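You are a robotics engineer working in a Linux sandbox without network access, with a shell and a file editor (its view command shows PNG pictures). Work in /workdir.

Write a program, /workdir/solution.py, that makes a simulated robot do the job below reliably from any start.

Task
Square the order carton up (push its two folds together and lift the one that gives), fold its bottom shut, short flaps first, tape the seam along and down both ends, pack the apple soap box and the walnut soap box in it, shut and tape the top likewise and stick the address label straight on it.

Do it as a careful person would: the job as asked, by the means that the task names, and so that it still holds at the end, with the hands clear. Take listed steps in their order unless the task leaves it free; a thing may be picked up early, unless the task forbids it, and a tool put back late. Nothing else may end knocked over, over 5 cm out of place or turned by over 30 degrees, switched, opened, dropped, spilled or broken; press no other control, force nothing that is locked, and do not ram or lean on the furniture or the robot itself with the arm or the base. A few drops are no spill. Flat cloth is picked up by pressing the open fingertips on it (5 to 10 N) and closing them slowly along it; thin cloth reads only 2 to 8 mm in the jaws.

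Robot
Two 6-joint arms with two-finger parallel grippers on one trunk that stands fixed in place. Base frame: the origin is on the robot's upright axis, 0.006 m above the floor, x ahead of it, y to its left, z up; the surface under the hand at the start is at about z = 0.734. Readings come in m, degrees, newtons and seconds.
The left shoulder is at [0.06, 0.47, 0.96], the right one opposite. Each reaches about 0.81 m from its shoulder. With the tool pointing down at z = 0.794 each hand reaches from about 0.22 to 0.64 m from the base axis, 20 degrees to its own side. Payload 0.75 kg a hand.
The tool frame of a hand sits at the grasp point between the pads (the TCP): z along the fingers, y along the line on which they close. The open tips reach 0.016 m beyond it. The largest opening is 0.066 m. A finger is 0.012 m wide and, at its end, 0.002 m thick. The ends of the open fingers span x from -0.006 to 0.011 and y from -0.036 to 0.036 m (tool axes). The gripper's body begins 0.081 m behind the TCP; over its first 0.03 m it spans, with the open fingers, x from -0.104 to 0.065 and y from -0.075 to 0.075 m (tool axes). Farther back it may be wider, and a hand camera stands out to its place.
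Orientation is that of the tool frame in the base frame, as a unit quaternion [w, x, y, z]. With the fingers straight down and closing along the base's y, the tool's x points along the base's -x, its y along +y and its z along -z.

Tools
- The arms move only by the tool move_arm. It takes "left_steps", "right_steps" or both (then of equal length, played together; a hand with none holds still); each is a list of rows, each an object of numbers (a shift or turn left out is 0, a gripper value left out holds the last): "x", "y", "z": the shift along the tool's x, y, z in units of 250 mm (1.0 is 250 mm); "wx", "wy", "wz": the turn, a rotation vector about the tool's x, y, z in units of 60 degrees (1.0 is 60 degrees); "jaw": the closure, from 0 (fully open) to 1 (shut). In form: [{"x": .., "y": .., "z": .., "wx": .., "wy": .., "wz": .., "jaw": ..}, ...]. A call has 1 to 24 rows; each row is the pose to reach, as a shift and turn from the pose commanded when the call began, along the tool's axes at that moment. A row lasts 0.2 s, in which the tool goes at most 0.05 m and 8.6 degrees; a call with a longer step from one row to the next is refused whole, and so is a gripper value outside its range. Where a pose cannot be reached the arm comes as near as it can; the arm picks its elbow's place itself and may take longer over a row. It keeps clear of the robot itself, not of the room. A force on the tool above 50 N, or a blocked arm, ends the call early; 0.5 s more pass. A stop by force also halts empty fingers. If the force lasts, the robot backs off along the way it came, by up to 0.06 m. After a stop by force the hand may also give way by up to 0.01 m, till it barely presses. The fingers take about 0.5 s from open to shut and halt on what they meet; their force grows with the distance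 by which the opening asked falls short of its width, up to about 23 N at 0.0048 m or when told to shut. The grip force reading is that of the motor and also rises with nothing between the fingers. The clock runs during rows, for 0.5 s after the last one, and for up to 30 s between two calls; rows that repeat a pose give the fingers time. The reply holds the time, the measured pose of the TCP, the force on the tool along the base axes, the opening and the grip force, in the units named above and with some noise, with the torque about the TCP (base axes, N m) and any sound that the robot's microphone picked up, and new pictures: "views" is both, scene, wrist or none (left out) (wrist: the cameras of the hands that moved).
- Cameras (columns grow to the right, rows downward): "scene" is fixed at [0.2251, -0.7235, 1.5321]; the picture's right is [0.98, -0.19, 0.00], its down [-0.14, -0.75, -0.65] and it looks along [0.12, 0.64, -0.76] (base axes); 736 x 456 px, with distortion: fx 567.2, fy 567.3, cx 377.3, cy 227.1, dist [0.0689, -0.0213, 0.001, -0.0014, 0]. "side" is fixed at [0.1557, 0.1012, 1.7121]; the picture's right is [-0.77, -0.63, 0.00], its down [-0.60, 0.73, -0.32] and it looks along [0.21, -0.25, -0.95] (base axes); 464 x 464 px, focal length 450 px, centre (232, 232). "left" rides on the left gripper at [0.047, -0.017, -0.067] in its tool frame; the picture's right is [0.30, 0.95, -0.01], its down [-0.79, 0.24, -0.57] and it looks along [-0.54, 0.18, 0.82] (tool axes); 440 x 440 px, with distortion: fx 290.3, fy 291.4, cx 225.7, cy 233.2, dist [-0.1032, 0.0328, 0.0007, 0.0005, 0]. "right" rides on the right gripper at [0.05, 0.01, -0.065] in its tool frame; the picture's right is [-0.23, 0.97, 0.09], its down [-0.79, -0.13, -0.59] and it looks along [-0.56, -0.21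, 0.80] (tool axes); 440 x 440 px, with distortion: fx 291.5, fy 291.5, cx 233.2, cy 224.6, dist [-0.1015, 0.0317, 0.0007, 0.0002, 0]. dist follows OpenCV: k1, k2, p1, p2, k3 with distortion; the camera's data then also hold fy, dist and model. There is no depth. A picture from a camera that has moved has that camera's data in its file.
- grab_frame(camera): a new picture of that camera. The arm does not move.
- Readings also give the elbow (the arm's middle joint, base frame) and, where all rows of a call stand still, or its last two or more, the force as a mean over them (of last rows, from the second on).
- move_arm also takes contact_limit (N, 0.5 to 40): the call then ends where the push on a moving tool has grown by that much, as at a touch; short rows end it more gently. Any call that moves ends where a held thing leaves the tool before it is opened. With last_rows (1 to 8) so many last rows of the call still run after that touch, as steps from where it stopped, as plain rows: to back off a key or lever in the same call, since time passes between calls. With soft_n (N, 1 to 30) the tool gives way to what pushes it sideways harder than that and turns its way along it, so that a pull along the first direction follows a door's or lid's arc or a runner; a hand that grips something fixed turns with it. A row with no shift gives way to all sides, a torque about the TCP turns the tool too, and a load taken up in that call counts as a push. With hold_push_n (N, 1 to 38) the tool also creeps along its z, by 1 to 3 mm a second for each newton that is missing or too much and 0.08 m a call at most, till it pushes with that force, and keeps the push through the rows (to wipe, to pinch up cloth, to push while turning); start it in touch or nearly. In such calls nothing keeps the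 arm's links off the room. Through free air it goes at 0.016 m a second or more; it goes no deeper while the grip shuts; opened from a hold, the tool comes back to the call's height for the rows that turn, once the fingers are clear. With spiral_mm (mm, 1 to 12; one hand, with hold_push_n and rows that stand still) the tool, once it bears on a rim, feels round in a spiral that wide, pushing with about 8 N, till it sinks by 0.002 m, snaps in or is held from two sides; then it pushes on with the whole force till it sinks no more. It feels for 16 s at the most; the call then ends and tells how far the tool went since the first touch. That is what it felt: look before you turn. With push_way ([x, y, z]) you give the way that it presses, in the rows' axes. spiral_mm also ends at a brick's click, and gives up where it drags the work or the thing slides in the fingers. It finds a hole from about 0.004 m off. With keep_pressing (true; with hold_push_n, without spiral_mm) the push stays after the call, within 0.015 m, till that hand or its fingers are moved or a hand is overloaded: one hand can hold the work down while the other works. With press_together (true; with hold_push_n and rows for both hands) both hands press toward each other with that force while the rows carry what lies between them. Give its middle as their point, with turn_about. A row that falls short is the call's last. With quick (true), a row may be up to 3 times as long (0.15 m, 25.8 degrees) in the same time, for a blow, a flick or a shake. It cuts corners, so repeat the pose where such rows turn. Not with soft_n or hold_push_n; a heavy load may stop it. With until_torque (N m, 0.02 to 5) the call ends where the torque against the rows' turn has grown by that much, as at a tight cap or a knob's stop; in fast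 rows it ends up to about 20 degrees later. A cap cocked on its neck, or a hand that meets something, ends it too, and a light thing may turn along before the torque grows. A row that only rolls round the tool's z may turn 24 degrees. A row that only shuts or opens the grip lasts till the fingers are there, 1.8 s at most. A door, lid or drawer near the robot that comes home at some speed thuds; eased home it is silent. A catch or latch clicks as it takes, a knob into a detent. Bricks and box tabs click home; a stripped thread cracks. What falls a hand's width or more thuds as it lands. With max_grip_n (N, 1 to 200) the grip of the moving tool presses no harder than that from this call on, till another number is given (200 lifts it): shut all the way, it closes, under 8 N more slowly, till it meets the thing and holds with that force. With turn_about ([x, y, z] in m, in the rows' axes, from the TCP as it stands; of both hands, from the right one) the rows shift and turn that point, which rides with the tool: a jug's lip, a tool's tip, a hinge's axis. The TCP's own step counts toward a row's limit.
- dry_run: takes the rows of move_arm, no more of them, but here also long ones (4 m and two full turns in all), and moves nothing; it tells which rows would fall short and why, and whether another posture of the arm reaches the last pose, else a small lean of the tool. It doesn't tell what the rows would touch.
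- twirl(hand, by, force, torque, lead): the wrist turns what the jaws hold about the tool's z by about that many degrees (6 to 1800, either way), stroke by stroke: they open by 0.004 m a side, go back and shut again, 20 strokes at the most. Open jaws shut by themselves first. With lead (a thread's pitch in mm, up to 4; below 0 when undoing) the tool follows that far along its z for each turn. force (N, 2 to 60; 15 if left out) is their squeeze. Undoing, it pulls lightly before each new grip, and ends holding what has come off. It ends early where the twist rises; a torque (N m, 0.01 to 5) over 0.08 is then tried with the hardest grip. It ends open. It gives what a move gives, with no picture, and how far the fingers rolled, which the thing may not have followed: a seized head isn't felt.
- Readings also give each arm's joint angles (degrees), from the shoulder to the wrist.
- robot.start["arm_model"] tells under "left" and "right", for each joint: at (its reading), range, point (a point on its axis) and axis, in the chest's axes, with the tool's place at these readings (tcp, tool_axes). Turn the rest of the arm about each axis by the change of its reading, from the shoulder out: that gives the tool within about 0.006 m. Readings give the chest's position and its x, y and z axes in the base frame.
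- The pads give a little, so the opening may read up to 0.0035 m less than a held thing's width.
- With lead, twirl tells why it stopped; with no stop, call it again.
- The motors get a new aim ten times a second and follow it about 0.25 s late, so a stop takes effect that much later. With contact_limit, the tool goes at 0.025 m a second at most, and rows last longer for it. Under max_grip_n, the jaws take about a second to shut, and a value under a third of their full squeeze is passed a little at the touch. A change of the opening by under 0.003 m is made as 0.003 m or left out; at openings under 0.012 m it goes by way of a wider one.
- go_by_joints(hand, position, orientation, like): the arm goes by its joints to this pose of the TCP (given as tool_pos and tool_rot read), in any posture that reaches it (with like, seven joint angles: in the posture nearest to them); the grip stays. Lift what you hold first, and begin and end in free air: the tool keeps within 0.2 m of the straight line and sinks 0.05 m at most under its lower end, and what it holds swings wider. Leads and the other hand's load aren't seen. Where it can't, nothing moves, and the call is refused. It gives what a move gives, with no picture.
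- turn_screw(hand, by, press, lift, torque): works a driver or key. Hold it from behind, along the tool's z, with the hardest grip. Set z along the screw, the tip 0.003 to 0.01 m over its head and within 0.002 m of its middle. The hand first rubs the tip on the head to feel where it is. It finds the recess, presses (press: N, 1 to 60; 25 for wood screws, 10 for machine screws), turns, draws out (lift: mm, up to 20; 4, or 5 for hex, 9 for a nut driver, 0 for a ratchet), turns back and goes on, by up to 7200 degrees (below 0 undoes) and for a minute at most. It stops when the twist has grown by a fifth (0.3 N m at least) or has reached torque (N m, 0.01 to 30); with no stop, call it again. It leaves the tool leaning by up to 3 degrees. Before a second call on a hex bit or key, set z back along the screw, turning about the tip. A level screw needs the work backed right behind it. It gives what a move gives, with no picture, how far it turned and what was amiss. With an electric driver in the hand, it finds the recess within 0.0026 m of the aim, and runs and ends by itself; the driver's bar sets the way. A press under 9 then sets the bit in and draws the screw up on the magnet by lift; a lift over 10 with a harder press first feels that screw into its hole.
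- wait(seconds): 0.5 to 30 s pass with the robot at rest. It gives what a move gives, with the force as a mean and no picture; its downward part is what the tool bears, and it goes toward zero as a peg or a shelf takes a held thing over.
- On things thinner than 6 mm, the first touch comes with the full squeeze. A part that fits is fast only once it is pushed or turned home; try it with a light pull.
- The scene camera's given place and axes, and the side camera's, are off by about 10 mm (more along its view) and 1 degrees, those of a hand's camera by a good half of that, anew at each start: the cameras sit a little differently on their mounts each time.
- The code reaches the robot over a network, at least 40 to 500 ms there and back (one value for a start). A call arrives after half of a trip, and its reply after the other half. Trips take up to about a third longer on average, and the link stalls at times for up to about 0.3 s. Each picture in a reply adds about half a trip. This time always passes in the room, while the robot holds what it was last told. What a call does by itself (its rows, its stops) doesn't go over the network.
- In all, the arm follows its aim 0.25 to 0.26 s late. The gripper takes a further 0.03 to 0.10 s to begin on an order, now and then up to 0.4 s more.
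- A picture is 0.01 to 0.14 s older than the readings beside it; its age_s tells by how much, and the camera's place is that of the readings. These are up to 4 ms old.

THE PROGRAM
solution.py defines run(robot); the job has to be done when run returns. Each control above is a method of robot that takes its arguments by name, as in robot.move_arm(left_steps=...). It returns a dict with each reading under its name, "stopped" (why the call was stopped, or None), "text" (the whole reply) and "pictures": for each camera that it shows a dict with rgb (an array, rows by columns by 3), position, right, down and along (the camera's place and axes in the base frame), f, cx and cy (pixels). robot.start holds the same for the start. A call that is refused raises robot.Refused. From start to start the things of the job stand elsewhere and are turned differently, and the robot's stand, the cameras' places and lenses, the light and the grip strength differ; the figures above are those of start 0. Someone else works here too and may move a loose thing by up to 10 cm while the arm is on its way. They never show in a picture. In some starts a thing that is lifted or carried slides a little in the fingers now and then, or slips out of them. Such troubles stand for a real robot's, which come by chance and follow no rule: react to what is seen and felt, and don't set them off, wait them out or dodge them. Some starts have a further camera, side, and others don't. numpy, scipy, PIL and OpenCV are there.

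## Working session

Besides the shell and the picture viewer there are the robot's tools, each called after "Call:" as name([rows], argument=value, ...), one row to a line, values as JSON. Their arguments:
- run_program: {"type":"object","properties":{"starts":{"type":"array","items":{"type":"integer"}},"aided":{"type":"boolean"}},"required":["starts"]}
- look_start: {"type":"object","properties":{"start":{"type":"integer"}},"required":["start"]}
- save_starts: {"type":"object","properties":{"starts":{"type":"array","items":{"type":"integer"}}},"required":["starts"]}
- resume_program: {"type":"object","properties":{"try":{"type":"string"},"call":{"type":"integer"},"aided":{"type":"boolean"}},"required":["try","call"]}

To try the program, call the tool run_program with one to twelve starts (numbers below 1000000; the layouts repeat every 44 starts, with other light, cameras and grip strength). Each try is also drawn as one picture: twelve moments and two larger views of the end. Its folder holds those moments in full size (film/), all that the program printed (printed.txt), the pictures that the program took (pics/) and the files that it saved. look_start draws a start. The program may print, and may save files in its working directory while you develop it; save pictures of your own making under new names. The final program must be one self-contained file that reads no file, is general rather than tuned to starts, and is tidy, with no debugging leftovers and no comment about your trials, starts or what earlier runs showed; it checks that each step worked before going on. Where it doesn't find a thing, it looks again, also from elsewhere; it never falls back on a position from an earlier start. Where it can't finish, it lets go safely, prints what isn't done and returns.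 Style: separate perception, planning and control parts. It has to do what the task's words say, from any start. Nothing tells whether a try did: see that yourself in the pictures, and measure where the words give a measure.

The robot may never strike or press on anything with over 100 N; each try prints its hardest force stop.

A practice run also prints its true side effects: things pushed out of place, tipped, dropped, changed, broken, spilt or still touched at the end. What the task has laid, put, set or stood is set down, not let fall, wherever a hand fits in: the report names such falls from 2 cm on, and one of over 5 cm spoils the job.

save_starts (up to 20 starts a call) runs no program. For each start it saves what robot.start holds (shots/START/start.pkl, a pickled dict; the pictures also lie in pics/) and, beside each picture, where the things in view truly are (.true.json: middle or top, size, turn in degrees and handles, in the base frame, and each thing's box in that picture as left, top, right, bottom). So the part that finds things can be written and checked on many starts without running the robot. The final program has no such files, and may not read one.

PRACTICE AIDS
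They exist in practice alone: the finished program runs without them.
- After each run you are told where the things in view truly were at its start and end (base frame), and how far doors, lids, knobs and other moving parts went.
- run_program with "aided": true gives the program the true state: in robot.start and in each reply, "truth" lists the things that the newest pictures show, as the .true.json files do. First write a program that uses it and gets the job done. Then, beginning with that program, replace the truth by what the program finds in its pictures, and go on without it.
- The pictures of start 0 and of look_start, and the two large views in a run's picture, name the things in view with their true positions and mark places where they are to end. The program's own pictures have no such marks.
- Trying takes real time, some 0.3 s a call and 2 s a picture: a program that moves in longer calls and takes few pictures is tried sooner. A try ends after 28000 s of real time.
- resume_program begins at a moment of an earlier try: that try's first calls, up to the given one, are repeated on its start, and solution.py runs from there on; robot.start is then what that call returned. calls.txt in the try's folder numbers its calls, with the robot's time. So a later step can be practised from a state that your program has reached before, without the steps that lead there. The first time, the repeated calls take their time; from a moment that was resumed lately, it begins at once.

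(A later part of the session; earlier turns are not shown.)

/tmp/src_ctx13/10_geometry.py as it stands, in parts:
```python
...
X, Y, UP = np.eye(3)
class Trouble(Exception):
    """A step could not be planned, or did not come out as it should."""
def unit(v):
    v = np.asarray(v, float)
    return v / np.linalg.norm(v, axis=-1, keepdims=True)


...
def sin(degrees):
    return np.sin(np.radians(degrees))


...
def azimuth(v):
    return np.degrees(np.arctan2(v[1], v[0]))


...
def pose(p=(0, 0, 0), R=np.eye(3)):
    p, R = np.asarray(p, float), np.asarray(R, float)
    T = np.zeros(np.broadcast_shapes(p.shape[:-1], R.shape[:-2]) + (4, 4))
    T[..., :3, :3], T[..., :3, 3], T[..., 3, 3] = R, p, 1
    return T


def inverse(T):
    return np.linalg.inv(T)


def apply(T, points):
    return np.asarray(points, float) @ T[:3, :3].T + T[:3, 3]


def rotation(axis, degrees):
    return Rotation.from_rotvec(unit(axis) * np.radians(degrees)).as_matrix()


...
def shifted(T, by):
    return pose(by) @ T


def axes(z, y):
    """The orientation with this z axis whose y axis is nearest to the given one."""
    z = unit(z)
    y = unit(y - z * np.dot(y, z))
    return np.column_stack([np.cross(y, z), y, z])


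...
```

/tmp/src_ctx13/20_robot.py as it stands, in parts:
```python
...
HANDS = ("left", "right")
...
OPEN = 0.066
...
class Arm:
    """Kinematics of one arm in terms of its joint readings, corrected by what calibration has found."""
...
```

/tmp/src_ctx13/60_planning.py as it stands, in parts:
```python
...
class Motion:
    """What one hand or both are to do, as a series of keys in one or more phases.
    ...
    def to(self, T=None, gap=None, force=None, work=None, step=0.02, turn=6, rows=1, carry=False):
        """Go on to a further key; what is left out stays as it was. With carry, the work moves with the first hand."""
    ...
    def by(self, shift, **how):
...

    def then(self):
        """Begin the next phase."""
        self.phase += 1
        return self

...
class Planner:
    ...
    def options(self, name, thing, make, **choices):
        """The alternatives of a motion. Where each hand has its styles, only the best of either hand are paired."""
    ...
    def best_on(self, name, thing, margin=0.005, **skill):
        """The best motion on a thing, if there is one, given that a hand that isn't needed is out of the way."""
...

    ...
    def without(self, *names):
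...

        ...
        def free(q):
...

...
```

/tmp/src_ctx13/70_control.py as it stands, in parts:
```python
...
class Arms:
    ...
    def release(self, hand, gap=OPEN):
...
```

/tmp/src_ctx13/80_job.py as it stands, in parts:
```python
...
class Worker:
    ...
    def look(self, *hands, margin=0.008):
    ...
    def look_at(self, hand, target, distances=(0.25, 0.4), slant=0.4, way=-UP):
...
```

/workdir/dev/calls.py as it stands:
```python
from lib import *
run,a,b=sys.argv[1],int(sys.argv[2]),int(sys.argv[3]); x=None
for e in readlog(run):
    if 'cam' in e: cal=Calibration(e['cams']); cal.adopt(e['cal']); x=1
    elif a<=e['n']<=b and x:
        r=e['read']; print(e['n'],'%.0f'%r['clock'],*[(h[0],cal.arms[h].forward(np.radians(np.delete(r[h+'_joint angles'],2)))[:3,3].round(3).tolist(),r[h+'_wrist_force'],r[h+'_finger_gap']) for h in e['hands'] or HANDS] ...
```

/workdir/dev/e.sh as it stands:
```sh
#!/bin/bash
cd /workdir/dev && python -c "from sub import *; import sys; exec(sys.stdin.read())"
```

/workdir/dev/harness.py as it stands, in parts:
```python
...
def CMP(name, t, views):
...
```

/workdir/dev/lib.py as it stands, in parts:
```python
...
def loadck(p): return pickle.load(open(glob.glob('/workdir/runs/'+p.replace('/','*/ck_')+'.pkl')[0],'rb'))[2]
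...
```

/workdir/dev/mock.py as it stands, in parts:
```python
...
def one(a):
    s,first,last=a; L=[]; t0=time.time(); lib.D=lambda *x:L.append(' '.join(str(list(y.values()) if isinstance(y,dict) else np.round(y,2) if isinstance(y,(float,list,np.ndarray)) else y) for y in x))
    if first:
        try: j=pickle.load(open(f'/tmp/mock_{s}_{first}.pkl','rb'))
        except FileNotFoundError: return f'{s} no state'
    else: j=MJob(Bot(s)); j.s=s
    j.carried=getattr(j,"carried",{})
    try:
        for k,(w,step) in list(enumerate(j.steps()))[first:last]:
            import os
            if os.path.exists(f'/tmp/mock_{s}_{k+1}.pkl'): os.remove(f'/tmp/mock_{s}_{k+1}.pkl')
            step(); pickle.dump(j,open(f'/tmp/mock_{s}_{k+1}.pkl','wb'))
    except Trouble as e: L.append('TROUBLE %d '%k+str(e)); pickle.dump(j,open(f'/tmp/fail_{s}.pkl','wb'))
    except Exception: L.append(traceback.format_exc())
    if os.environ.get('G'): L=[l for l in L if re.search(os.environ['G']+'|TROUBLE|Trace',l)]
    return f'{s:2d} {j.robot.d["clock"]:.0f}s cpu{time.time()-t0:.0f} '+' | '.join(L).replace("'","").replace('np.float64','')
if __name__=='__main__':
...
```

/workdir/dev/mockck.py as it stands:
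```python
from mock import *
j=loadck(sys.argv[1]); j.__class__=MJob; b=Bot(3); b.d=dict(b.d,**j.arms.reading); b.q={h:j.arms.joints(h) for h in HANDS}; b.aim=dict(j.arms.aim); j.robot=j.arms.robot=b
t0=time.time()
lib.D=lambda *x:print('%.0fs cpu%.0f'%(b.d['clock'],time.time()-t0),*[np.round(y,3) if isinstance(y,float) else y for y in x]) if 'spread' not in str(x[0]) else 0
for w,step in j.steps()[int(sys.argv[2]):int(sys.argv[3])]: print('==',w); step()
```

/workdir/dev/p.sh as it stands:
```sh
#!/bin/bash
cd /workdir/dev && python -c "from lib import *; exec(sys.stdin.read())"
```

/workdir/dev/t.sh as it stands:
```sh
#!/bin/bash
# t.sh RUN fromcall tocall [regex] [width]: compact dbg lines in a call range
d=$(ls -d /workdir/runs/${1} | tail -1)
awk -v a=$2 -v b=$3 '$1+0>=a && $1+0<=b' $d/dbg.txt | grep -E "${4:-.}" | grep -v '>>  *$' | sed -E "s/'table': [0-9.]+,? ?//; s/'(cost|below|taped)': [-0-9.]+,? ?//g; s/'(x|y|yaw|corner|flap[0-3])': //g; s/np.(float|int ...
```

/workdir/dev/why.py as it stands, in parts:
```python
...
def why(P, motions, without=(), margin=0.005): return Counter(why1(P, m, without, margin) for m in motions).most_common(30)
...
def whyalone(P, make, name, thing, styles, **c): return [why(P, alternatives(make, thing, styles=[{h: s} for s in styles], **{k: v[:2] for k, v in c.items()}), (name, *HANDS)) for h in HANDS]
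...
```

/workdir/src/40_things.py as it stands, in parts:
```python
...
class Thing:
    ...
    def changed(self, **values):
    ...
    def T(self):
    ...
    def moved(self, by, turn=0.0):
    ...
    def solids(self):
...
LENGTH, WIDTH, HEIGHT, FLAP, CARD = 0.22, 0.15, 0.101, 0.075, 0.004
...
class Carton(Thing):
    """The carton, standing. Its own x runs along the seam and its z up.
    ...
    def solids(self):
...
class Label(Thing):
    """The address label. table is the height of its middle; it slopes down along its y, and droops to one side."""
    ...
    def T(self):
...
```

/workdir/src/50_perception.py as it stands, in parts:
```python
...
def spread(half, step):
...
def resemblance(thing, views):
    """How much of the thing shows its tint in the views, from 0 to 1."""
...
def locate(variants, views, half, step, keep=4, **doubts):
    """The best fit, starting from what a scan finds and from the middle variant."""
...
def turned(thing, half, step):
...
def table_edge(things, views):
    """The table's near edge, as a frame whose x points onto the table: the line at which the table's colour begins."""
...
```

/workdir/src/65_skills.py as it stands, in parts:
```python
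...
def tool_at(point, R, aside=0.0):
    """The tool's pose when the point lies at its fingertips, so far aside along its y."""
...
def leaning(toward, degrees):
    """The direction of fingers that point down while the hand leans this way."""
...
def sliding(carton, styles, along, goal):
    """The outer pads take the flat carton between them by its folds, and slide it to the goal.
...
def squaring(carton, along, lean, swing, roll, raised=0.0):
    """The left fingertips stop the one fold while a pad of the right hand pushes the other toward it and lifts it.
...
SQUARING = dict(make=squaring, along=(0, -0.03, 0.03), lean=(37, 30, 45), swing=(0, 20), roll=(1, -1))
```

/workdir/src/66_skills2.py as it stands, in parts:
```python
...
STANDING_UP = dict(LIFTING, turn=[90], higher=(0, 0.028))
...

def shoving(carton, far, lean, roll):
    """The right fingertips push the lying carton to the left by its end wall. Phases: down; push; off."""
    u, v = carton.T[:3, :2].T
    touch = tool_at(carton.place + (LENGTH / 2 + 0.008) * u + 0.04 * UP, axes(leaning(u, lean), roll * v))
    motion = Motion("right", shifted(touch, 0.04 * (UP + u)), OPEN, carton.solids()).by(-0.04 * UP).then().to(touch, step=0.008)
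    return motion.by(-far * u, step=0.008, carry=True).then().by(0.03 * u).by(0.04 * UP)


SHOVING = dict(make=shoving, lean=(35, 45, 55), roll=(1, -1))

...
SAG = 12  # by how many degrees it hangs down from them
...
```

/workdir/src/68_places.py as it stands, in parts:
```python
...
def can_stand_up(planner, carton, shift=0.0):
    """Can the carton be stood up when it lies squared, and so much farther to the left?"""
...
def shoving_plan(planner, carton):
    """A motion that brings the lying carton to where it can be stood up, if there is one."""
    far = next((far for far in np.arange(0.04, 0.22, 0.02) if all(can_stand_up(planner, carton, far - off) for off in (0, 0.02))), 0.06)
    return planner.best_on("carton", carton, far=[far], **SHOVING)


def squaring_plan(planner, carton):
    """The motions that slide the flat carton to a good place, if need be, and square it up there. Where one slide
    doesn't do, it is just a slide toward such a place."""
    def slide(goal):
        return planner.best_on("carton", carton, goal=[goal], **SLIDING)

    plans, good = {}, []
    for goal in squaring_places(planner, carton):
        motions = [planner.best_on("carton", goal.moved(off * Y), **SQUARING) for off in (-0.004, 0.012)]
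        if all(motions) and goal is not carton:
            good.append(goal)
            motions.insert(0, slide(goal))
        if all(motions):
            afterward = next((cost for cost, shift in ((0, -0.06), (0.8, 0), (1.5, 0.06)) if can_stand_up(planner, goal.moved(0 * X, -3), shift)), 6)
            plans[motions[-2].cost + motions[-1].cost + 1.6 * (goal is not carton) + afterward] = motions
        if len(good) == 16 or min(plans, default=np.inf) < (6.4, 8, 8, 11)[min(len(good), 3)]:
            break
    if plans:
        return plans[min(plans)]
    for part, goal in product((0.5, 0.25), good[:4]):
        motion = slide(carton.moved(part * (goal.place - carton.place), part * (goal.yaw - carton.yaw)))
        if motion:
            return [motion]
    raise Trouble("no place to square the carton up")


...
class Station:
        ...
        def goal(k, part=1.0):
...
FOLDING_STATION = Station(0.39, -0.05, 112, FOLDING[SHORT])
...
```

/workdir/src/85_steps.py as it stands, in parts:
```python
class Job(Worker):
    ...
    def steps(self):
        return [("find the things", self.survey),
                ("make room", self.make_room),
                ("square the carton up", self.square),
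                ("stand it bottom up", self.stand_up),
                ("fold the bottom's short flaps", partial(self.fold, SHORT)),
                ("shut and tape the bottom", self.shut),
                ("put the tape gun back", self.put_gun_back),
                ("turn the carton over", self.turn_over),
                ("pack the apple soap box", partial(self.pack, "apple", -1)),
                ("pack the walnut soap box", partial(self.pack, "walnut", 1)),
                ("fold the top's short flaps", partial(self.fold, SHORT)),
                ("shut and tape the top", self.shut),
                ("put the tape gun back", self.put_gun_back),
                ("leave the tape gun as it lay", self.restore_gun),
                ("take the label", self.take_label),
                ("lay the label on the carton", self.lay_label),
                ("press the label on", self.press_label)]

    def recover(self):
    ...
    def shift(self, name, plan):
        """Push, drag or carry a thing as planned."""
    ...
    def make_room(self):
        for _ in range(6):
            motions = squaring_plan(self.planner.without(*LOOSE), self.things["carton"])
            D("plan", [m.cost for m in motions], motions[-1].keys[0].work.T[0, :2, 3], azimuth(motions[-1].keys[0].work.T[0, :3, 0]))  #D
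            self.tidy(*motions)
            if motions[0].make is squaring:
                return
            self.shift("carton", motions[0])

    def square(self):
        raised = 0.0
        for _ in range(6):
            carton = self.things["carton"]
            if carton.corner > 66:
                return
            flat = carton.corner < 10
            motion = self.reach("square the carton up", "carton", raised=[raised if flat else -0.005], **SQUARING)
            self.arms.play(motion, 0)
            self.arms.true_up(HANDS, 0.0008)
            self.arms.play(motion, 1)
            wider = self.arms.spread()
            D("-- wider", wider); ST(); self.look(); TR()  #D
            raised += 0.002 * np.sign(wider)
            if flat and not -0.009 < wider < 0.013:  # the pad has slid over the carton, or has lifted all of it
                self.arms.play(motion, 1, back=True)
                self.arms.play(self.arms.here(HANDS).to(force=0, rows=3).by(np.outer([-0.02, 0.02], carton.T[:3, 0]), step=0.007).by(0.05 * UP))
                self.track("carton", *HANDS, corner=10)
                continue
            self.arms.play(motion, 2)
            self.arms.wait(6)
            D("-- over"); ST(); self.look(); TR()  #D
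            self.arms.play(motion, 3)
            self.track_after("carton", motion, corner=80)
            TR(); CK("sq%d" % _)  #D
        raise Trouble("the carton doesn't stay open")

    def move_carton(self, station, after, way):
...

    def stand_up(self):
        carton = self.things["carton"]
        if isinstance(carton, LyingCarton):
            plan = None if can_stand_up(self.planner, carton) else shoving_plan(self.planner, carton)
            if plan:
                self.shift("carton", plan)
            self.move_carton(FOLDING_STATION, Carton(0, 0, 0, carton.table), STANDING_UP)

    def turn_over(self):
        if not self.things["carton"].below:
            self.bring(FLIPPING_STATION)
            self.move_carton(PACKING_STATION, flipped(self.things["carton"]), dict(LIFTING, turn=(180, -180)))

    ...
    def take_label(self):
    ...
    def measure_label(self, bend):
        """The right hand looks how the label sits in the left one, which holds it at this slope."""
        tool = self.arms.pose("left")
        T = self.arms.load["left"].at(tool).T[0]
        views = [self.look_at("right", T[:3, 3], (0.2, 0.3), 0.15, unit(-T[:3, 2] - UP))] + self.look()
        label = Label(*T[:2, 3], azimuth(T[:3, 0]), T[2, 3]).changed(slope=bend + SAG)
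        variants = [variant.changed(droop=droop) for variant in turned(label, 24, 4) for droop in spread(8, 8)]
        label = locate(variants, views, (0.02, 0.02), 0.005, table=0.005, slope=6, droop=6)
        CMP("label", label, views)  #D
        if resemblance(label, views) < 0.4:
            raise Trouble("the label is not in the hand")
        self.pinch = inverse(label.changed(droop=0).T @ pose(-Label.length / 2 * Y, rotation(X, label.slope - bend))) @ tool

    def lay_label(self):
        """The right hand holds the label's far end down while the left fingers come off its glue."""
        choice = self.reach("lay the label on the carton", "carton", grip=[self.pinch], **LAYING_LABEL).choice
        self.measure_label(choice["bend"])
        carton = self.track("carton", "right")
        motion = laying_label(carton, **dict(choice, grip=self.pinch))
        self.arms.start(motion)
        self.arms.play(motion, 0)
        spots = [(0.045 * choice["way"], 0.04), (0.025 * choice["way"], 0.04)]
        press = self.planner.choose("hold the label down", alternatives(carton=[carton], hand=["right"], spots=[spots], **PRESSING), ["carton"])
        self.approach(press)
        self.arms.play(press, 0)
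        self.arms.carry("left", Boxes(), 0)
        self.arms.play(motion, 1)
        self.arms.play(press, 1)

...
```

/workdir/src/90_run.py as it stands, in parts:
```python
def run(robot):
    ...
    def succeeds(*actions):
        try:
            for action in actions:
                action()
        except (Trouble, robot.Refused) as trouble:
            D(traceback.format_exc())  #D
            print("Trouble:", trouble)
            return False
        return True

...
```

```bash
cd /workdir && for r in 62 53; do echo == $r; grep -E "move the carton|plan|TROUBLE|s !|^[0-9]+ [0-9]+s +(left|right|ST)" runs/089_start$r/dbg.txt | sed 's/np.float64//g' | cut -c1-200 | tail -14; done; for r in 44 63 80 48; do echo == $r; grep -E -A12 "move the carton \{'along" runs/089_start$r/dbg.txt | grep -E "along|left|right" | cut -c1-200; grep -E "roller|TROUBLE" runs/089_start$r/dbg.txt | cut -c1-100; done
```

```text
== 62
56 123s plan [(2.059019000768664), (2.923822860226794), (4.772781460614109)] [ 0.34  -0.143] -87.0
101 206s move the carton {'styles': {'left': (30, -24, -1), 'right': (16, 24, -1)}, 'along': 0} 2.059
116 225s ! stopped in row 11 (left hand): the force on the tool passed its limit at 50 N (the readings are from after the stop); the commanded pose is now the measured one 
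116 228s TROUBLE Trouble('stopped in row 11 (left hand): the force on the tool passed its limit at 50 N (the readings are from after the stop); the commanded pose is now the measured one') ['make_room
135 245s plan [(2.059024855605591), (2.868196849611807), (4.817207515190236)] [ 0.34  -0.143] -87.0
135 245s move the carton {'styles': {'left': (30, -24, -1), 'right': (16, 24, -1)}, 'along': 0} 2.059
158 292s plan [(1.0240831168603437), (2.317360171720562), (2.9190452082469185)] [ 0.36  -0.163] -87.0
163 312s move the carton {'styles': {'left': (16, 24, 1), 'right': (16, 24, -1)}, 'along': 0} 1.399
178 330s ! stopped in row 12 (left hand): the force on the tool passed its limit at 50 N (the readings are from after the stop); the commanded pose is now the measured one 
178 333s TROUBLE Trouble('stopped in row 12 (left hand): the force on the tool passed its limit at 50 N (the readings are from after the stop); the commanded pose is now the measured one') ['make_room
197 350s plan [(1.3942682857777167), (2.496547590083481), (3.022698124524254)] [ 0.36  -0.163] -87.0
197 350s move the carton {'styles': {'left': (16, 24, 1), 'right': (16, 24, -1)}, 'along': 0} 1.394
212 378s ! stopped in row 11 (left hand): the force on the tool passed its limit at 54 N (the readings are from after the stop); the commanded pose is now the measured one 
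== 53
55 121s plan [(1.9073866215663966), (2.1831716118442097), (2.680560348478973)] [ 0.36  -0.143] -87.0
103 197s move the carton {'styles': {'left': (30, 24, 1), 'right': (16, 24, -1)}, 'along': 0.1} 1.907
115 212s ! stopped in row 12 (left hand): the force on the tool passed its limit at 51 N (the readings are from after the stop); the commanded pose is now the measured one 
115 215s TROUBLE Trouble('stopped in row 12 (left hand): the force on the tool passed its limit at 51 N (the readings are from after the stop); the commanded pose is now the measured one') ['make_room
134 232s plan [(1.8960782858278964), (2.2983175433404783), (2.7955717223558887)] [ 0.36  -0.143] -87.0
134 232s move the carton {'styles': {'left': (30, 24, 1), 'right': (16, 24, -1)}, 'along': 0.1} 1.896
149 260s ! stopped in row 10 (left hand): the force on the tool passed its limit at 50 N (the readings are from after the stop); the commanded pose is now the measured one 
149 263s TROUBLE Trouble('stopped in row 10 (left hand): the force on the tool passed its limit at 50 N (the readings are from after the stop); the commanded pose is now the measured one') ['make_room
168 279s plan [(1.89615992599968), (2.2956583564057635), (2.792899735703858)] [ 0.36  -0.143] -87.0
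168 279s move the carton {'styles': {'left': (30, 24, 1), 'right': (16, 24, -1)}, 'along': 0.1} 1.896
183 307s ! stopped in row 10 (left hand): the force on the tool passed its limit at 52 N (the readings are from after the stop); the commanded pose is now the measured one 
== 44
210 435s TROUBLE Trouble('no place to work on the carton') ['stand_up', 'move_carton', 'find']
231 475s TROUBLE Trouble('no place to work on the carton') ['stand_up', 'move_carton', 'find']
== 63
342 559s   roller 1 [-86.  17.  -2.] behind -0.01 pull 1.2
343 563s   roller 2 [-15.  20.   1.] behind -0.005 pull 1.2
352 582s   roller 3 [141. -19.   1.] behind -0.005 pull 1.2
353 586s   roller 4 [129. -53.   5.] behind 0.001 pull 1.2
617 1002s   roller 1 [-88.  21.  -3.] behind -0.008 pull 1.2
618 1006s   roller 2 [-18.  17.   1.] behind -0.002 pull 1.2
629 1030s   roller 3 [141. -21.   3.] behind -0.007 pull 1.2
630 1034s   roller 4 [124. -46.   8.] behind 0.0 pull 1.2
== 80
302 520s   roller 1 [-86.  20.   0.] behind -0.01 pull 1.2
303 525s   roller 2 [-17.  19.   4.] behind -0.003 pull 1.2
311 544s   roller 3 [138. -14.   3.] behind -0.0 pull 1.2
312 548s   roller 4 [133. -50.   7.] behind 0.004 pull 1.2
579 983s   roller 1 [-86.  18.  -2.] behind -0.01 pull 1.2
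580 988s   roller 2 [-16.  15.   2.] behind -0.004 pull 1.2
591 1009s   roller 3 [141. -15.   1.] behind -0.001 pull 1.2
592 1013s   roller 4 [135. -43.   4.] behind 0.003 pull 1.2
== 48
303 526s   roller 1 [-87.  15.  -3.] behind -0.01 pull 1.2
304 530s   roller 2 [-17.  15.   1.] behind -0.003 pull 1.2
314 554s   roller 3 [141. -18.   2.] behind -0.004 pull 1.2
315 558s   roller 4 [128. -52.   5.] behind 0.002 pull 1.2
387 704s TROUBLE Trouble('stopped in row 7 (left hand): the held thing left the tool; the commanded 
425 750s TROUBLE Trouble('stopped in row 8 (left hand): the held thing left the tool; the commanded 
646 1075s   roller 1 [-87.  17.  -1.] behind -0.009 pull 1.2
647 1079s   roller 2 [-18.  19.   0.] behind -0.002 pull 1.2
658 1100s   roller 3 [136. -21.   8.] behind -0.007 pull 1.2
659 1104s   roller 4 [127. -49.  13.] behind -0.003 pull 1.2
```

```bash
cd /workdir && dev/t.sh 089_start62 104 117 . 230 | sed 's/np.float64//g' | head -20; dev/t.sh 089_start62 148 158 . 230 | head -20;  for r in 44 63 80 48; do echo == $r; grep -E -B1 -A12 "move the carton.*along" runs/089_start$r/dbg.txt | sed 's/np.float64//g' | grep -E "along|left|right|carton" | cut -c1-200; done; python dev/calls.py 089_start62 113 117
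```

```text
108 see carton .277 -.128 -72.0 agr [(.82 78) (.83 136) (.66 71) (.81 26)] res .96 err [-5 3 -2] 1.0
116 ! stopped in row 11 (left hand): the force on the tool passed its limit at 50 N (the readings are from after the stop); the commanded pose is now the measured one 
116 TROUBLE Trouble(stopped in row 11 (left hand): the force on the tool passed its limit at 50 N (the readings are from after the stop); the commanded pose is now the measured one) [make_room shift play follow send]
151 l [.328 -.073 .771] err [-13 -1 3] 4deg F [-18.4 26.3 16.0] gap .066
151 r [.346 -.394 .768] err [ -2 ] 0deg F [2.5 -8.3 -3.4] gap .066
153 l [.336 -.075 .771] err [-26 -7 3] 4deg F [-20.5 27.8 17.1] gap .066
153 r [.348 -.396 .767] err [3 -9 -] 1deg F [4.2 -14.6 -5.2] gap .066
158 see carton .337 -.165 -87.1 7.5 .0 .0 -2.5 agr [(.71 109) (.85 222) (.67 96) (.82 27)] res .98 err [-4 2 -2] .9
158 plan [(1.0240831168603437) (2.317360171720562) (2.9190452082469185)] [.36 -.163] -87.0
158 astray []
== 44
137 295s move the carton {'styles': {'left': (30, 24, 1), 'right': (16, -24, -1)}, 'along': -0.1} 2.666
143 303s   see carton {'x': 0.425, 'y': -0.149, 'yaw': -96.4, 'table': 0.734} agr [(0.8, 152), (0.92, 180), (0.75, 96), (0.65, 61)] res 1.00 err [-5. -0. -0.] -0.4
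159 328s   see carton {'x': 0.413, 'y': -0.241, 'yaw': -85.1, 'table': 0.734} agr [(0.89, 77), (0.88, 219), (0.77, 88), (0.54, 72)] res 1.00 err [-4. -0. -0.] 0.9
163 342s ===== 2 square the carton up
163 342s square the carton up {'raised': 0.0, 'along': -0.03, 'lean': 37, 'swing': 20, 'roll': -1} 3.597
169 350s   see carton {'x': 0.411, 'y': -0.241, 'yaw': -85.2, 'table': 0.734} agr [(0.85, 85), (0.87, 238), (0.66, 45), (0.71, 57)] res 1.00 err [-6.  0. -0.] 0.8
== 63
126 219s move the carton {'styles': {'left': (16, 24, 1), 'right': (16, 24, -1)}, 'along': 0} 1.291
132 226s   see carton {'x': 0.42, 'y': -0.118, 'yaw': -70.2, 'table': 0.732} agr [(0.81, 163), (0.85, 145), (0.72, 45), (0.54, 51)] res 1.00 err [-1. -3.  1.] 0.8
148 245s   see carton {'x': 0.401, 'y': -0.14, 'yaw': -79.1, 'table': 0.732} agr [(0.83, 234), (0.92, 147), (0.74, 45), (0.59, 60)] res 1.00 err [ 1. -1.  1.] -0.1
152 258s ===== 2 square the carton up
152 258s square the carton up {'raised': 0.0, 'along': 0, 'lean': 30, 'swing': 0, 'roll': -1} 2.611
159 268s   see carton {'x': 0.399, 'y': -0.14, 'yaw': -78.9, 'table': 0.732} agr [(0.85, 229), (0.91, 195), (0.76, 41), (0.82, 52)] res 1.00 err [-1. -1.  1.] 0.1
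== 80
== 48
95 182s move the carton {'styles': {'left': (16, 24, 1), 'right': (16, -24, -1)}, 'along': 0} 1.221
101 190s   see carton {'x': 0.438, 'y': -0.096, 'yaw': -95.5, 'table': 0.739} agr [(0.78, 146), (0.92, 138), (0.52, 52), (0.68, 50)] res 1.00 err [-6.  2. -2.] 0.5
117 209s   see carton {'x': 0.421, 'y': -0.123, 'yaw': -86.8, 'table': 0.739} agr [(0.8, 135), (0.88, 138), (0.57, 67), (0.78, 49)] res 1.00 err [-6.  3. -2.] 0.2
121 222s ===== 2 square the carton up
121 222s square the carton up {'raised': 0.0, 'along': 0, 'lean': 30, 'swing': 0, 'roll': 1} 2.645
127 229s   see carton {'x': 0.422, 'y': -0.123, 'yaw': -87.4, 'table': 0.739} agr [(0.76, 169), (0.85, 158), (0.57, 59), (0.59, 43)] res 1.00 err [-5.  3. -2.] -0.4
113 223 ('l', [0.252, -0.033, 0.774], [-1.8, 4.3, 3.1], 0.0657) ('r', [0.345, -0.361, 0.771], [-3.6, 0.2, 1.9], 0.0657) 
114 224 ('l', [0.253, -0.033, 0.774], [-0.9, 2.4, 0.6], 0.0657) ('r', [0.347, -0.362, 0.772], [-4.1, -0.7, 2.8], 0.0657) 
115 225 ('l', [0.252, -0.031, 0.773], [-3.2, 3.9, 1.1], 0.0657) 
116 228 ('l', [0.255, -0.032, 0.77], [1.4, 1.3, 5.7], 0.066) ('r', [0.343, -0.346, 0.767], [-0.5, -0.6, 1.3], 0.0657) stopped in row 11 (left hand): the force on the tool passed 
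```

```bash
cd /workdir && dev/e.sh <<'EOF'
cut(65,'def sliding(carton, styles, along, goal):','def squaring(','''def sliding(carton, styles, along, goal):
    """The outer pads take the flat carton between them by its folds, and bring it to the goal just clear of the table,
    on which a fingertip would jam.

    A hand's style is its lean outward, its tilt along the fold and its roll. Phases: down beside the folds; over; off.
    """
    touch, outward, cost = [], np.outer([Arm(hand).sign for hand in styles], carton.T[:3, 0]), goal.cost + 3 * abs(along)
    for (hand, (lean, tilt, roll)), out in zip(styles.items(), outward):
        end, height, price = (-LENGTH / 2, 0.002, 0.01) if hand == "left" else (LENGTH / 2 + WIDTH, 0.006, 0.06)
        R = axes(leaning(out, lean), roll * out) @ rotation(Y, roll * Arm(hand).sign * tilt)
        touch.append(tool_at(apply(carton.T, (end, along, height + 0.004 * abs(sin(tilt)))), R, roll * OPEN / 2))
        cost += price * (lean - 16) + 0.015 * abs(tilt)
    motion = Motion(styles, shifted(touch, 0.009 * outward + 0.05 * UP), OPEN, carton.solids(), cost=cost).by(-0.046 * UP, step=0.01).then()
    motion.by(-0.004 * UP, rows=2).to(shifted(touch, -0.008 * carton.T[:3, 0]), rows=5).to(force=-6 * outward, rows=4)
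    motion.by(0.012 * UP, step=0.003).to(shifted(goal.T @ inverse(carton.T) @ touch, 0.012 * UP), step=0.007, turn=2, carry=True)
    return motion.then().by(-0.009 * UP, step=0.003).to(force=0, rows=4).by(0.012 * outward + 0.003 * UP, rows=3).by(0.05 * UP)


SLIDING = dict(make=sliding, along=(0, -0.1, 0.1), styles=list(product((16, 30, 42), (0, -20, 20, 40), (1, -1))))


''')
EOF
./build.sh >/dev/null; grep -A16 "Traceback" runs/089_start80/dbg.txt runs/089_start80/printed.txt | cut -c1-170 | tail -18; dev/t.sh 089_start80 600 640 . 200 | tail -8; cd dev; WHY=1 timeout 500 python mockck.py 089_start44/3 3 4 2>&1 | cut -c1-200 | head -40
```

```text
runs/089_start80/dbg.txt:631 1080s Traceback (most recent call last):
runs/089_start80/dbg.txt-  File "solution.py", line 2694, in run
runs/089_start80/dbg.txt-    step(); break
runs/089_start80/dbg.txt-    ~~~~^^
runs/089_start80/dbg.txt-  File "solution.py", line 2574, in lay_label
runs/089_start80/dbg.txt-    self.measure_label(choice["bend"])
runs/089_start80/dbg.txt-    ~~~~~~~~~~~~~~~~~~^^^^^^^^^^^^^^^^
runs/089_start80/dbg.txt-  File "solution.py", line 2566, in measure_label
runs/089_start80/dbg.txt-    CMP("label", label, views)  #D
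runs/089_start80/dbg.txt-    ~~~^^^^^^^^^^^^^^^^^^^^^^^
runs/089_start80/dbg.txt-  File "solution.py", line 2673, in CMP
runs/089_start80/dbg.txt-    D('  see', name, {k: round(float(v), 3 if k in 'xytable' else 1) for k, v in vars(t).items() if np.isscalar(v)}, 'agr', [(round(float(a), 2),
runs/089_start80/dbg.txt-                                                                                                                                                 
runs/089_start80/dbg.txt-  File "solution.py", line 2661, in DRAW
runs/089_start80/dbg.txt-    lo, hi = np.clip(u.min(0) - 25, 0, v.size - 60).astype(int), np.clip(u.max(0) + 25, 60, v.size).astype(int); sc = 500 / (hi - lo).max()
runs/089_start80/dbg.txt-                     ~~~~~^^^
613 take the label hand: left bend: 20 swing: 0 roll: -1 .996
617 see feeder .607 .189 -88.3 agr [(.8 154) (.82 114) (.56 114)] res .97 err [-3 7 -2] .7
621 CK 15
621 ===== 15 lay the label on the carton
621 lay the label on the carton hand: left way: -1 bend: 40 .215
624 see carton .413 -.095 136.6 90.1 90.0 90.0 90.0 90.0 agr [(.63 131) (.77 93)] res .62 err [-2 6 -2] .6
631 see label .433 -.113 -133.3 slope: 50.7 droop: 1.3 agr [(.92 83) (.0 0) (.86 58)] res 1.00 err [1 4 1] 1.7
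631 Traceback (most recent call last):
== stand it bottom up
405s cpu7 move the carton {'far': 0.06, 'lean': 45, 'roll': -1} 0.27
Traceback (most recent call last):
  File "/workdir/dev/mockck.py", line 5, in <module>
    for w,step in j.steps()[int(sys.argv[2]):int(sys.argv[3])]: print('==',w); step()
                                                                               ~~~~^^
  File "/workdir/src/85_steps.py", line 132, in stand_up
    self.shift("carton", plan)
    ~~~~~~~~~~^^^^^^^^^^^^^^^^
  File "/workdir/src/85_steps.py", line 58, in shift
    self.track_after(name, motion)
    ~~~~~~~~~~~~~~~~^^^^^^^^^^^^^^
  File "<string>", line 18, in _ta
AttributeError: 'MJob' object has no attribute 's'
```

```bash
cd /workdir && grep -n "u.min(0) - 25" -B3 dev/*.py | cut -c1-220 | head; cat dev/mockck.py; grep -n "\.s\b" dev/mock*.py | cut -c1-160 | head -5; dev/t.sh 089_start44 170 250 "carton|TROUB" 170 | tail -12; cat dev/why.py | cut -c1-200 | head -50
```

```text
dev/harness.py-39-    ims = []
dev/harness.py-40-    for v in views:
dev/harness.py-41-        im = v.rgb.copy(); im[~v.clear, 2] = im[~v.clear, 2] // 2 + 70; P = np.vstack([t.outline().points[v.sees(t.outline(), t.solids())] for t in things]); u = v.project(P)
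dev/harness.py:42:        lo, hi = np.clip(u.min(0) - 25, 0, v.size - 60).astype(int), np.clip(u.max(0) + 25, 60, v.size).astype(int); sc = 500 / (hi - lo).max()
from mock import *
j=loadck(sys.argv[1]); j.__class__=MJob; b=Bot(3); b.d=dict(b.d,**j.arms.reading); b.q={h:j.arms.joints(h) for h in HANDS}; b.aim=dict(j.arms.aim); j.robot=j.arms.robot=b
t0=time.time()
lib.D=lambda *x:print('%.0fs cpu%.0f'%(b.d['clock'],time.time()-t0),*[np.round(y,3) if isinstance(y,float) else y for y in x]) if 'spread' not in str(x[0]) else 0
for w,step in j.steps()[int(sys.argv[2]):int(sys.argv[3])]: print('==',w); step()
dev/mock.py:10:        for n in SEARCHES: s.things[n]=SEARCHES[n][0].changed(**dict(zip(('x','y','yaw','table'),LL[s.s][n])))
dev/mock.py:18:    else: j=MJob(Bot(s)); j.s=s
dev/mock_more.py:18:    t=Job.track_after(s,name,motion,**e); r=np.random.default_rng(s.s+int(os.environ.get('R',0))*100+int(s.robot.d['clock']))
192 see carton .413 -.275 -88.0 90.7 -1.8 1.5 .7 -.3 agr [(.63 141) (.7 238) (.42 76) (.76 66)] res .89 err [-5 -6 -] -.0
194 move the carton far: .06 lean: 45 roll: -1 .27
198 see carton .413 -.267 -87.9 86.9 -1.3 1.3 -.1 .8 agr [(.81 119) (.72 257) (.58 84)] res .90 err [-5 2 -] .1
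210 see carton .411 -.206 -88.4 87.4 -1.4 1.5 -.1 .5 agr [(.64 101) (.74 251) (.48 81)] res .94 err [-5 2 -] -.4
210 TROUBLE Trouble(no place to work on the carton) [stand_up move_carton find]
217 see carton .411 -.207 -88.6 87.2 -1.8 2.3 -.1 .3 agr [(.78 233) (.74 259)] res .87 err [-5 1 -] -.6
231 TROUBLE Trouble(no place to work on the carton) [stand_up move_carton find]
236 see carton .411 -.201 -88.5 85.3 -1.8 -1.4 .3 .8 agr [(.67 231) (.73 269)] res .82 err [-5 7 -] -.5
from collections import Counter
PARTS = 'motor rail d405 bracket cam'.split()
def why1(P, m, without=(), margin=0.005):
    if not np.isfinite(P.postures(m)):
        for k, h in enumerate(m.hands):
            qs = [P.arms.models[h].backward(m.series('T')[:, k], f) for f in (0, 1)]; q = max(qs, key=lambda q: (headroom(q) > 3).sum()); r = headroom(q); i = r.argmin()
            if r[i] <= 3: return h[0] + (' reach' if not np.isfinite(q[i]).all() or q[i, 2] < .48 else ' j%d' % np.minimum(q[i] - LIMITS[:, 0], LIMITS[:, 1] - q[i]).argmin()) + ' p%d' % m.keys[i].phas
        return 'jump'
    obs = {n: t.solids() for n, t in P.things.items() if n not in without}; obs.update(stand=STAND, room=ROOM_WALLS, around=m.around); g = m.gaps(); W = []
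    for k, h in enumerate(m.hands):
        ld = m.load.get(h, P.arms.load[h]); l0 = Boxes() if len(m.keys[0].work.half) else ld; whole, body = (P.arms.models[h].boxes(m.q[k], g[:, k], t, ld if t else l0) for t in (1, 0)); W.append(whol
        for n, o, b, mg in [(n, o, whole, margin) for n, o in obs.items()] + [('table', Boxes.spanning((0, 1, -1.2, 1, 0.5, P.things["carton"].table)), body, margin), ('work', m.work(), body, 0)] + [(
            c = b.clearance(o)
            if c.min() < mg:
                j = np.argmin([b[i:i + 1].clearance(o).min() for i in range(len(b.half))]); nf = 8 if b is whole else 4
                return '%s %s-%s p%d' % (h[0], (PARTS + ['finger'] * nf + ['load'] * len((ld if b is whole else l0).half) + ['upper'] * 2 + ['fore'] * 3 + ['wrist'])[j], n, m.keys[c.argmin()].phase)
    if len(W) == 2 and W[0].clearance(W[1]).min() - .005 < margin: return 'arms p%d' % m.keys[W[0].clearance(W[1]).argmin()].phase
    for n, o in obs.items():
        c = m.work().clearance(o, .03)
        if c.min() < min(.008, c[0] - .002): return 'work-%s p%d' % (n, m.keys[c.argmin()].phase)
    return 'ok'
def why(P, motions, without=(), margin=0.005): return Counter(why1(P, m, without, margin) for m in motions).most_common(30)
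_choose = Planner.choose
def choose(s, purpose, motions, without=(), margin=0.005):
    motions = list(motions)
    try: return _choose(s, purpose, motions, without, margin)
    except Trouble: D('WHY', purpose, str(why(s, motions[::len(motions) // 150 + 1], without, margin)[:5])); raise
Planner.choose = choose
_options = Planner.options
def whyalone(P, make, name, thing, styles, **c): return [why(P, alternatives(make, thing, styles=[{h: s} for s in styles], **{k: v[:2] for k, v in c.items()}), (name, *HANDS)) for h in HANDS]
def options(s, name, thing, make, **c):
    L = list(_options(s, name, thing, make, **c))
    if not L and 'styles' in c and sys._getframe(1).f_code.co_name == 'reach': D('WHY alone', str([w[:4] for w in whyalone(s, make, name, thing, **c)]))
    return L
Planner.options = options
def WHYST(st, P, carton, goal, way):
    if not os.environ.get('WHY'): return '-'
    for c, sk in [(goal, s) for s in st.skills] + [(carton, dict(way, goal=[goal]))]:
        if st.cost(P, c, [sk]) == np.inf:
            n = 'feeder' if sk is TAKING_LABEL else 'carton'; P = P.given(carton=c); c = P.things[n]; sk = dict(sk); make = sk.pop('make'); L = list(_options(P, n, c, make, **sk))
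            return make.__name__ + str(why(P, L, (n, *HANDS))[:3] if L else [w[:3] for w in whyalone(P, make, 'carton', c, **sk) if 'ok' not in dict(w)])
_route = Planner.route
def route(s, hand, goal, gap, **k):
    try: return _route(s, hand, goal, gap, **k)
    except Trouble:
        for q in (s.arms.goal[hand], goal):
            b = s.arms.models[hand].boxes(q, gap, load=s.arms.load[hand]); obs = {n: t.solids() for n, t in s.things.items()}; obs.update(stand=STAND, other=s.arms.boxes(OTHER[hand]))
            D('WHY route', np.degrees(q).round(), str({n: round(float(b.clearance(o)), 3) for n, o in obs.items() if b.clearance(o) < .04}))
        if os.environ.get('WHY'): pickle.dump((s, hand, goal, gap), open('/tmp/route.pkl', 'wb'))
        raise
```

```bash
cd /workdir && sed -i 's/^        lo, hi = np.clip(u.min(0) - 25/        u = u if len(u) else np.zeros((1, 2)); lo, hi = np.clip(u.min(0) - 25/' dev/harness.py && sed -i 's/j.__class__=MJob;/j.__class__=MJob; j.s=0;/' dev/mockck.py && dev/p.sh <<'EOF'
j=loadck('089_start44/3'); P=j.planner; c0=j.things['carton']; print(c0.place,c0.yaw,c0.corner)
for y in (-0.275,-0.26,-0.245,-0.23,-0.215,-0.2):
    c=c0.changed(y=y); P.things['carton']=c
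    goals=[Carton(c.x, c.y + far, c.yaw + 180 + turn, c.table) for far, turn in ((0, 0), (0.04, 5))]
    sk=dict(STANDING_UP,goal=goals); make=sk.pop('make'); L=list(P.options('carton',c,make,**sk))
    print(y,can_stand_up(P,c), why(P,L,('carton',*HANDS))[:3], [w[:4] for w in whyalone(P,make,'carton',c,**sk)])
P.things['carton']=c0
from plan import plan
import inspect; print(inspect.signature(plan))
EOF
```

```text
[ 0.4127 -0.2755  0.7336] -88.00357975763166 90.73010582493237
-0.275 False [] [[('l j1 p0', 88), ('l j1 p3', 20), ('l d405-feeder p4', 16), ('l d405-feeder p0', 16)], [('r j5 p2', 73), ('ok', 62), ('r wrist-gun p0', 26), ('r fore-gun p0', 16)]]
-0.26 False [] [[('l j1 p0', 48), ('l rail-feeder p0', 36), ('l d405-feeder p4', 22), ('l j1 p3', 20)], [('ok', 83), ('r j5 p2', 65), ('r fore-gun p0', 26), ('r d405-table p4', 8)]]
-0.245 False [] [[('l rail-feeder p0', 56), ('l j1 p0', 48), ('l d405-feeder p4', 22), ('l cam-feeder p0', 16)], [('ok', 93), ('r j5 p2', 62), ('r fore-gun p0', 16), ('r d405-table p0', 9)]]
-0.23 False [] [[('l rail-feeder p0', 77), ('l cam-feeder p0', 24), ('l d405-feeder p0', 24), ('l d405-feeder p4', 20)], [('ok', 104), ('r j5 p2', 53), ('r d405-table p0', 17), ('r d405-table p4', 8)]]
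-0.215 False [] [[('l rail-feeder p0', 69), ('l cam-feeder p0', 32), ('l d405-feeder p0', 32), ('l finger-feeder p0', 26)], [('ok', 110), ('r j5 p2', 46), ('r d405-table p0', 26), ('r d405-table p4', 8)]]
-0.2 False [] [[('l rail-feeder p0', 58), ('l finger-feeder p0', 43), ('l cam-feeder p0', 32), ('l d405-feeder p0', 32)], [('ok', 110), ('r j5 p2', 45), ('r d405-table p0', 26), ('r d405-table p4', 8)]]
(things, size=330, extra=(), tag='')
```

```bash
cd /workdir && grep " plan " runs/089_start44/dbg.txt | sed 's/np.float64//g'; dev/p.sh <<'EOF'
j=loadck('089_start44/3'); P=j.planner.without('gun'); c0=j.things['carton']
for yaw in (-100,-88,-76,-64):
  print('yaw',yaw)
  for x in (0.32,0.35,0.38,0.41):
    row=''
    for y in np.arange(-0.32,-0.14,0.02):
        c=c0.changed(x=x,y=y,yaw=yaw,corner=87); P.things['carton']=c
        s=can_stand_up(P,c); q=P.best_on('carton',c.changed(corner=2),**SQUARING)
        row+=' '+('S' if s else '.')+('q' if q else '.')
    print(x,row)
print(P.table_edge[:2,[0,3]].ravel())
EOF
```

```text
59 142s plan [(2.6664182638452223), (3.4878904105820494), (3.7408542659804813)] [ 0.42  -0.223] -87.0
159 328s plan [(3.046608308912487), (3.338488698051662)] [ 0.412 -0.224] -85.126
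yaw -100
0.32  S. S. S. S. .. .. .. .. ..
0.35  S. S. S. .. .. .. .. .. ..
0.38  .. .. Sq .q .q .. .. .. ..
0.41  .. .. .. .. .. .. .. .. ..
yaw -88
0.32  S. S. S. S. S. S. S. S. S.
0.35  S. Sq Sq Sq Sq .q .. .. ..
0.38  S. Sq Sq Sq .q .q .. .. ..
0.41  S. S. .q .q .q .. .. .. ..
yaw -76
0.32  S. S. S. S. S. S. S. S. S.
0.35  S. S. S. S. S. S. S. S. S.
0.38  S. Sq Sq Sq Sq Sq S. S. S.
0.41  S. S. Sq Sq .q .q .. .. ..
yaw -64
0.32  .. .. .. .. .. .. .. .. ..
0.35  .. .. .. .. .. .. .. .. ..
0.38  S. S. S. S. S. S. S. S. S.
0.41  S. S. Sq S. S. S. S. .. ..
[ 0.9994  0.15   -0.0349  0.    ]
```

```bash
cd /workdir && dev/e.sh <<'EOF'
cut(66 if 'def shoving(' in open('/workdir/src/66_skills2.py').read() else 65,'def shoving(carton, far, lean, roll):','SHOVING = ','''def shoving(carton, far, lean, roll):
    """Fingertips push the lying carton by an end wall, so far to the left. Phases: down; push; off."""
    hand, out = "right" if far > 0 else "left", np.sign(far) * carton.T[:3, 0]
    touch = tool_at(carton.place + (LENGTH / 2 + 0.008) * out + 0.04 * UP, axes(leaning(out, lean), roll * carton.T[:3, 1]))
    motion = Motion(hand, shifted(touch, 0.03 * (UP + out)), OPEN, carton.solids()).by(-0.03 * UP).then().to(touch, step=0.008)
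    return motion.by(-abs(far) * out, step=0.008, carry=True).then().by(0.025 * out).by(0.04 * UP)


''')
cut(68,'''    far = next((far for far in np.arange(0.04, 0.22, 0.02)''','def squaring_plan','''    helpful = (far for far in sorted(np.arange(-0.07, 0.22, 0.02), key=abs) if all(can_stand_up(planner, carton, far + off) for off in (-0.01, 0.01)))
    return next(filter(None, (planner.best_on("carton", carton, far=[far], **SHOVING) for far in helpful)), None)


''')
sub(68,'''            afterward = next((cost for cost, shift in ((0, -0.06), (0.8, 0), (1.5, 0.06)) if can_stand_up(planner, goal.moved(0 * X, -3), shift)), 6)
            plans[motions[-2].cost + motions[-1].cost + 1.6 * (goal is not carton) + afterward] = motions''','''            plans[motions[-2].cost + motions[-1].cost + 1.6 * (goal is not carton) + afterward(goal.moved(0 * X, -3))] = motions''')
sub(68,'''    plans, good = {}, []
''','''    def afterward(goal):
        """The cost of standing the carton up, which squaring will have drawn some centimetres to the right."""
        return next((cost for cost, shifts in ((0, (-0.06, -0.025)), (0.8, (-0.01, 0.01)), (1.5, (0.04, 0.06)), (3, (-0.07, -0.05)))
                     if all(can_stand_up(planner, goal, shift) for shift in shifts)), 6)

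    plans, good = {}, []
''')
cut(85,'''    def stand_up(self):''','''    def turn_over(self):''','''    def stand_up(self):
        if isinstance(self.things["carton"], LyingCarton):
            for _ in range(3):
                carton = self.things["carton"]
                plan = not can_stand_up(self.planner, carton) and shoving_plan(self.planner, carton)
                if not plan:
                    break
                self.shift("carton", plan)
            self.move_carton(FOLDING_STATION, Carton(0, 0, 0, carton.table), STANDING_UP)

''')
EOF
./build.sh >/dev/null; cat dev/mock_more.py | cut -c1-220; cd dev; time G="move the carton \{'far" python mock.py 0 5 > /tmp/mock05.txt 2>&1; sed 's/np.float64//g' /tmp/mock05.txt | cut -c1-150 | grep -E "far|FAIL|Trouble|cpu[3-9][0-9]|cpu[0-9]{3}"; wc -l /tmp/mock05.txt
```

```text
Arms.pose=Arms.target
def _grip(s,hand,force=200):
    s.follow({hand: [(s.goal[hand], 0.0, s.force[hand])] * 6}); return .022 if force==200 and hand=='right' else .053 if force<20 else .001
MJob.holds=lambda *a:True
MJob.notice_changes=lambda s:False
lib.with_flaps_found=lambda c,f,v:c
lib.follow=lambda t,v,wide:t
MJob.measure_gun=lambda s:s.look_at("left", apply(s.held.changed(tool=s.arms.pose("right")).T, Gun.roll), (0.25,0.34),0.15, unit(-seam_of(s.things["carton"])[1] - 0.75 * s.held.changed(tool=s.arms.pose("right")).T[:3, 2]
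MJob.views=[]
lib.STEP=[0]
def _packed(s,name): s.look_at("left", s.things["carton"].place, (0.3, 0.36), 0.04); return True
MJob.packed=_packed
def _ml(s,bend):
    T = s.arms.load["left"].at(s.arms.pose("left")).T[0]; s.look_at("right", T[:3, 3], (0.2, 0.3), 0.15, unit(-T[:3, 2] - UP))
MJob.measure_label=_ml
lib.convincing=lambda *a:True
def _ta(s,name,motion,**e):
    t=Job.track_after(s,name,motion,**e); r=np.random.default_rng(s.s+int(os.environ.get('R',0))*100+int(s.robot.d['clock']))
    if motion.make is squaring: t=t.moved(r.uniform(.02,.075)*t.T[:3,0],r.normal(-1,1)).changed(corner=86)
    else: t=t.moved(r.normal(0,.003,2),r.normal(0,1))
    s.things[name]=t; return t
MJob.track_after=_ta
 0 257s cpu77 
 6 198s cpu33 
40 /tmp/mock05.txt
real	7m0.340s
user	13m43.041s
sys	0m0.895s
```

```bash
cd /workdir && dev/e.sh <<'EOF'
sub(85,'''                ("leave the tape gun as it lay", self.restore_gun),
                ("take the label", self.take_label),
                ("lay the label on the carton", self.lay_label),
                ("press the label on", self.press_label)]''','''                ("lay the label on the carton", self.lay_label),
                ("press the label on", self.press_label),
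                ("leave the tape gun as it lay", self.restore_gun)]''')
sub(85,'''            self.shift("carton", motions[0])

''','''            self.shift("carton", motions[0])
        raise Trouble("the flat carton doesn't get to where it can be squared up")

''')
sub(85,'''            flat = carton.corner < 10
''','''            flat = carton.corner < 10
            if flat and not self.planner.best_on("carton", carton, **SQUARING):
                self.make_room()
''')
cut(85,'''        views = [self.look_at("right", T[:3, 3], (0.2, 0.3)''','''    def lay_label(self):''','''        expected = Label(*T[:2, 3], azimuth(T[:3, 0]), T[2, 3]).changed(slope=bend + SAG)
        variants = [variant.changed(droop=droop) for variant in turned(expected, 24, 4) for droop in spread(8, 8)]
        for _ in range(3):
            views = [self.look_at("right", T[:3, 3], (0.2, 0.3), 0.15, unit(-T[:3, 2] - UP))] + self.look()
            label = locate(variants, views, (0.02, 0.02), 0.005, table=0.005, slope=6, droop=6)
            CMP("label", label, views)  #D
            if resemblance(label, views) > 0.4:
                self.pinch = inverse(label.changed(droop=0).T @ pose(-Label.length / 2 * Y, rotation(X, label.slope - bend))) @ tool
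                return
        self.arms.release("left")
        raise Trouble("the label is not in the hand")

''')
sub(85,'''come off its glue."""
''','''come off its glue."""
        if self.arms.free("left"):
            self.take_label()
''')
sub(90,'''        except (Trouble, robot.Refused) as trouble:''','''        except Exception as trouble:  # whatever has gone wrong, the hands must end up clear''')
EOF
./build.sh; grep -n "17\|LAST" build.sh dev/harness.py | cut -c1-160 | head
```

```text
2767 solution.py
build.sh:2:# build.sh final | build.sh [LAST step count] [RESUME ck path] [experiment file]
build.sh:6:echo "LAST = ${1:-99}; RESUME = '/workdir/${2}'" >> solution.py
dev/harness.py:70:        for k, (words, step) in list(enumerate(job.steps()))[first:LAST]:
```

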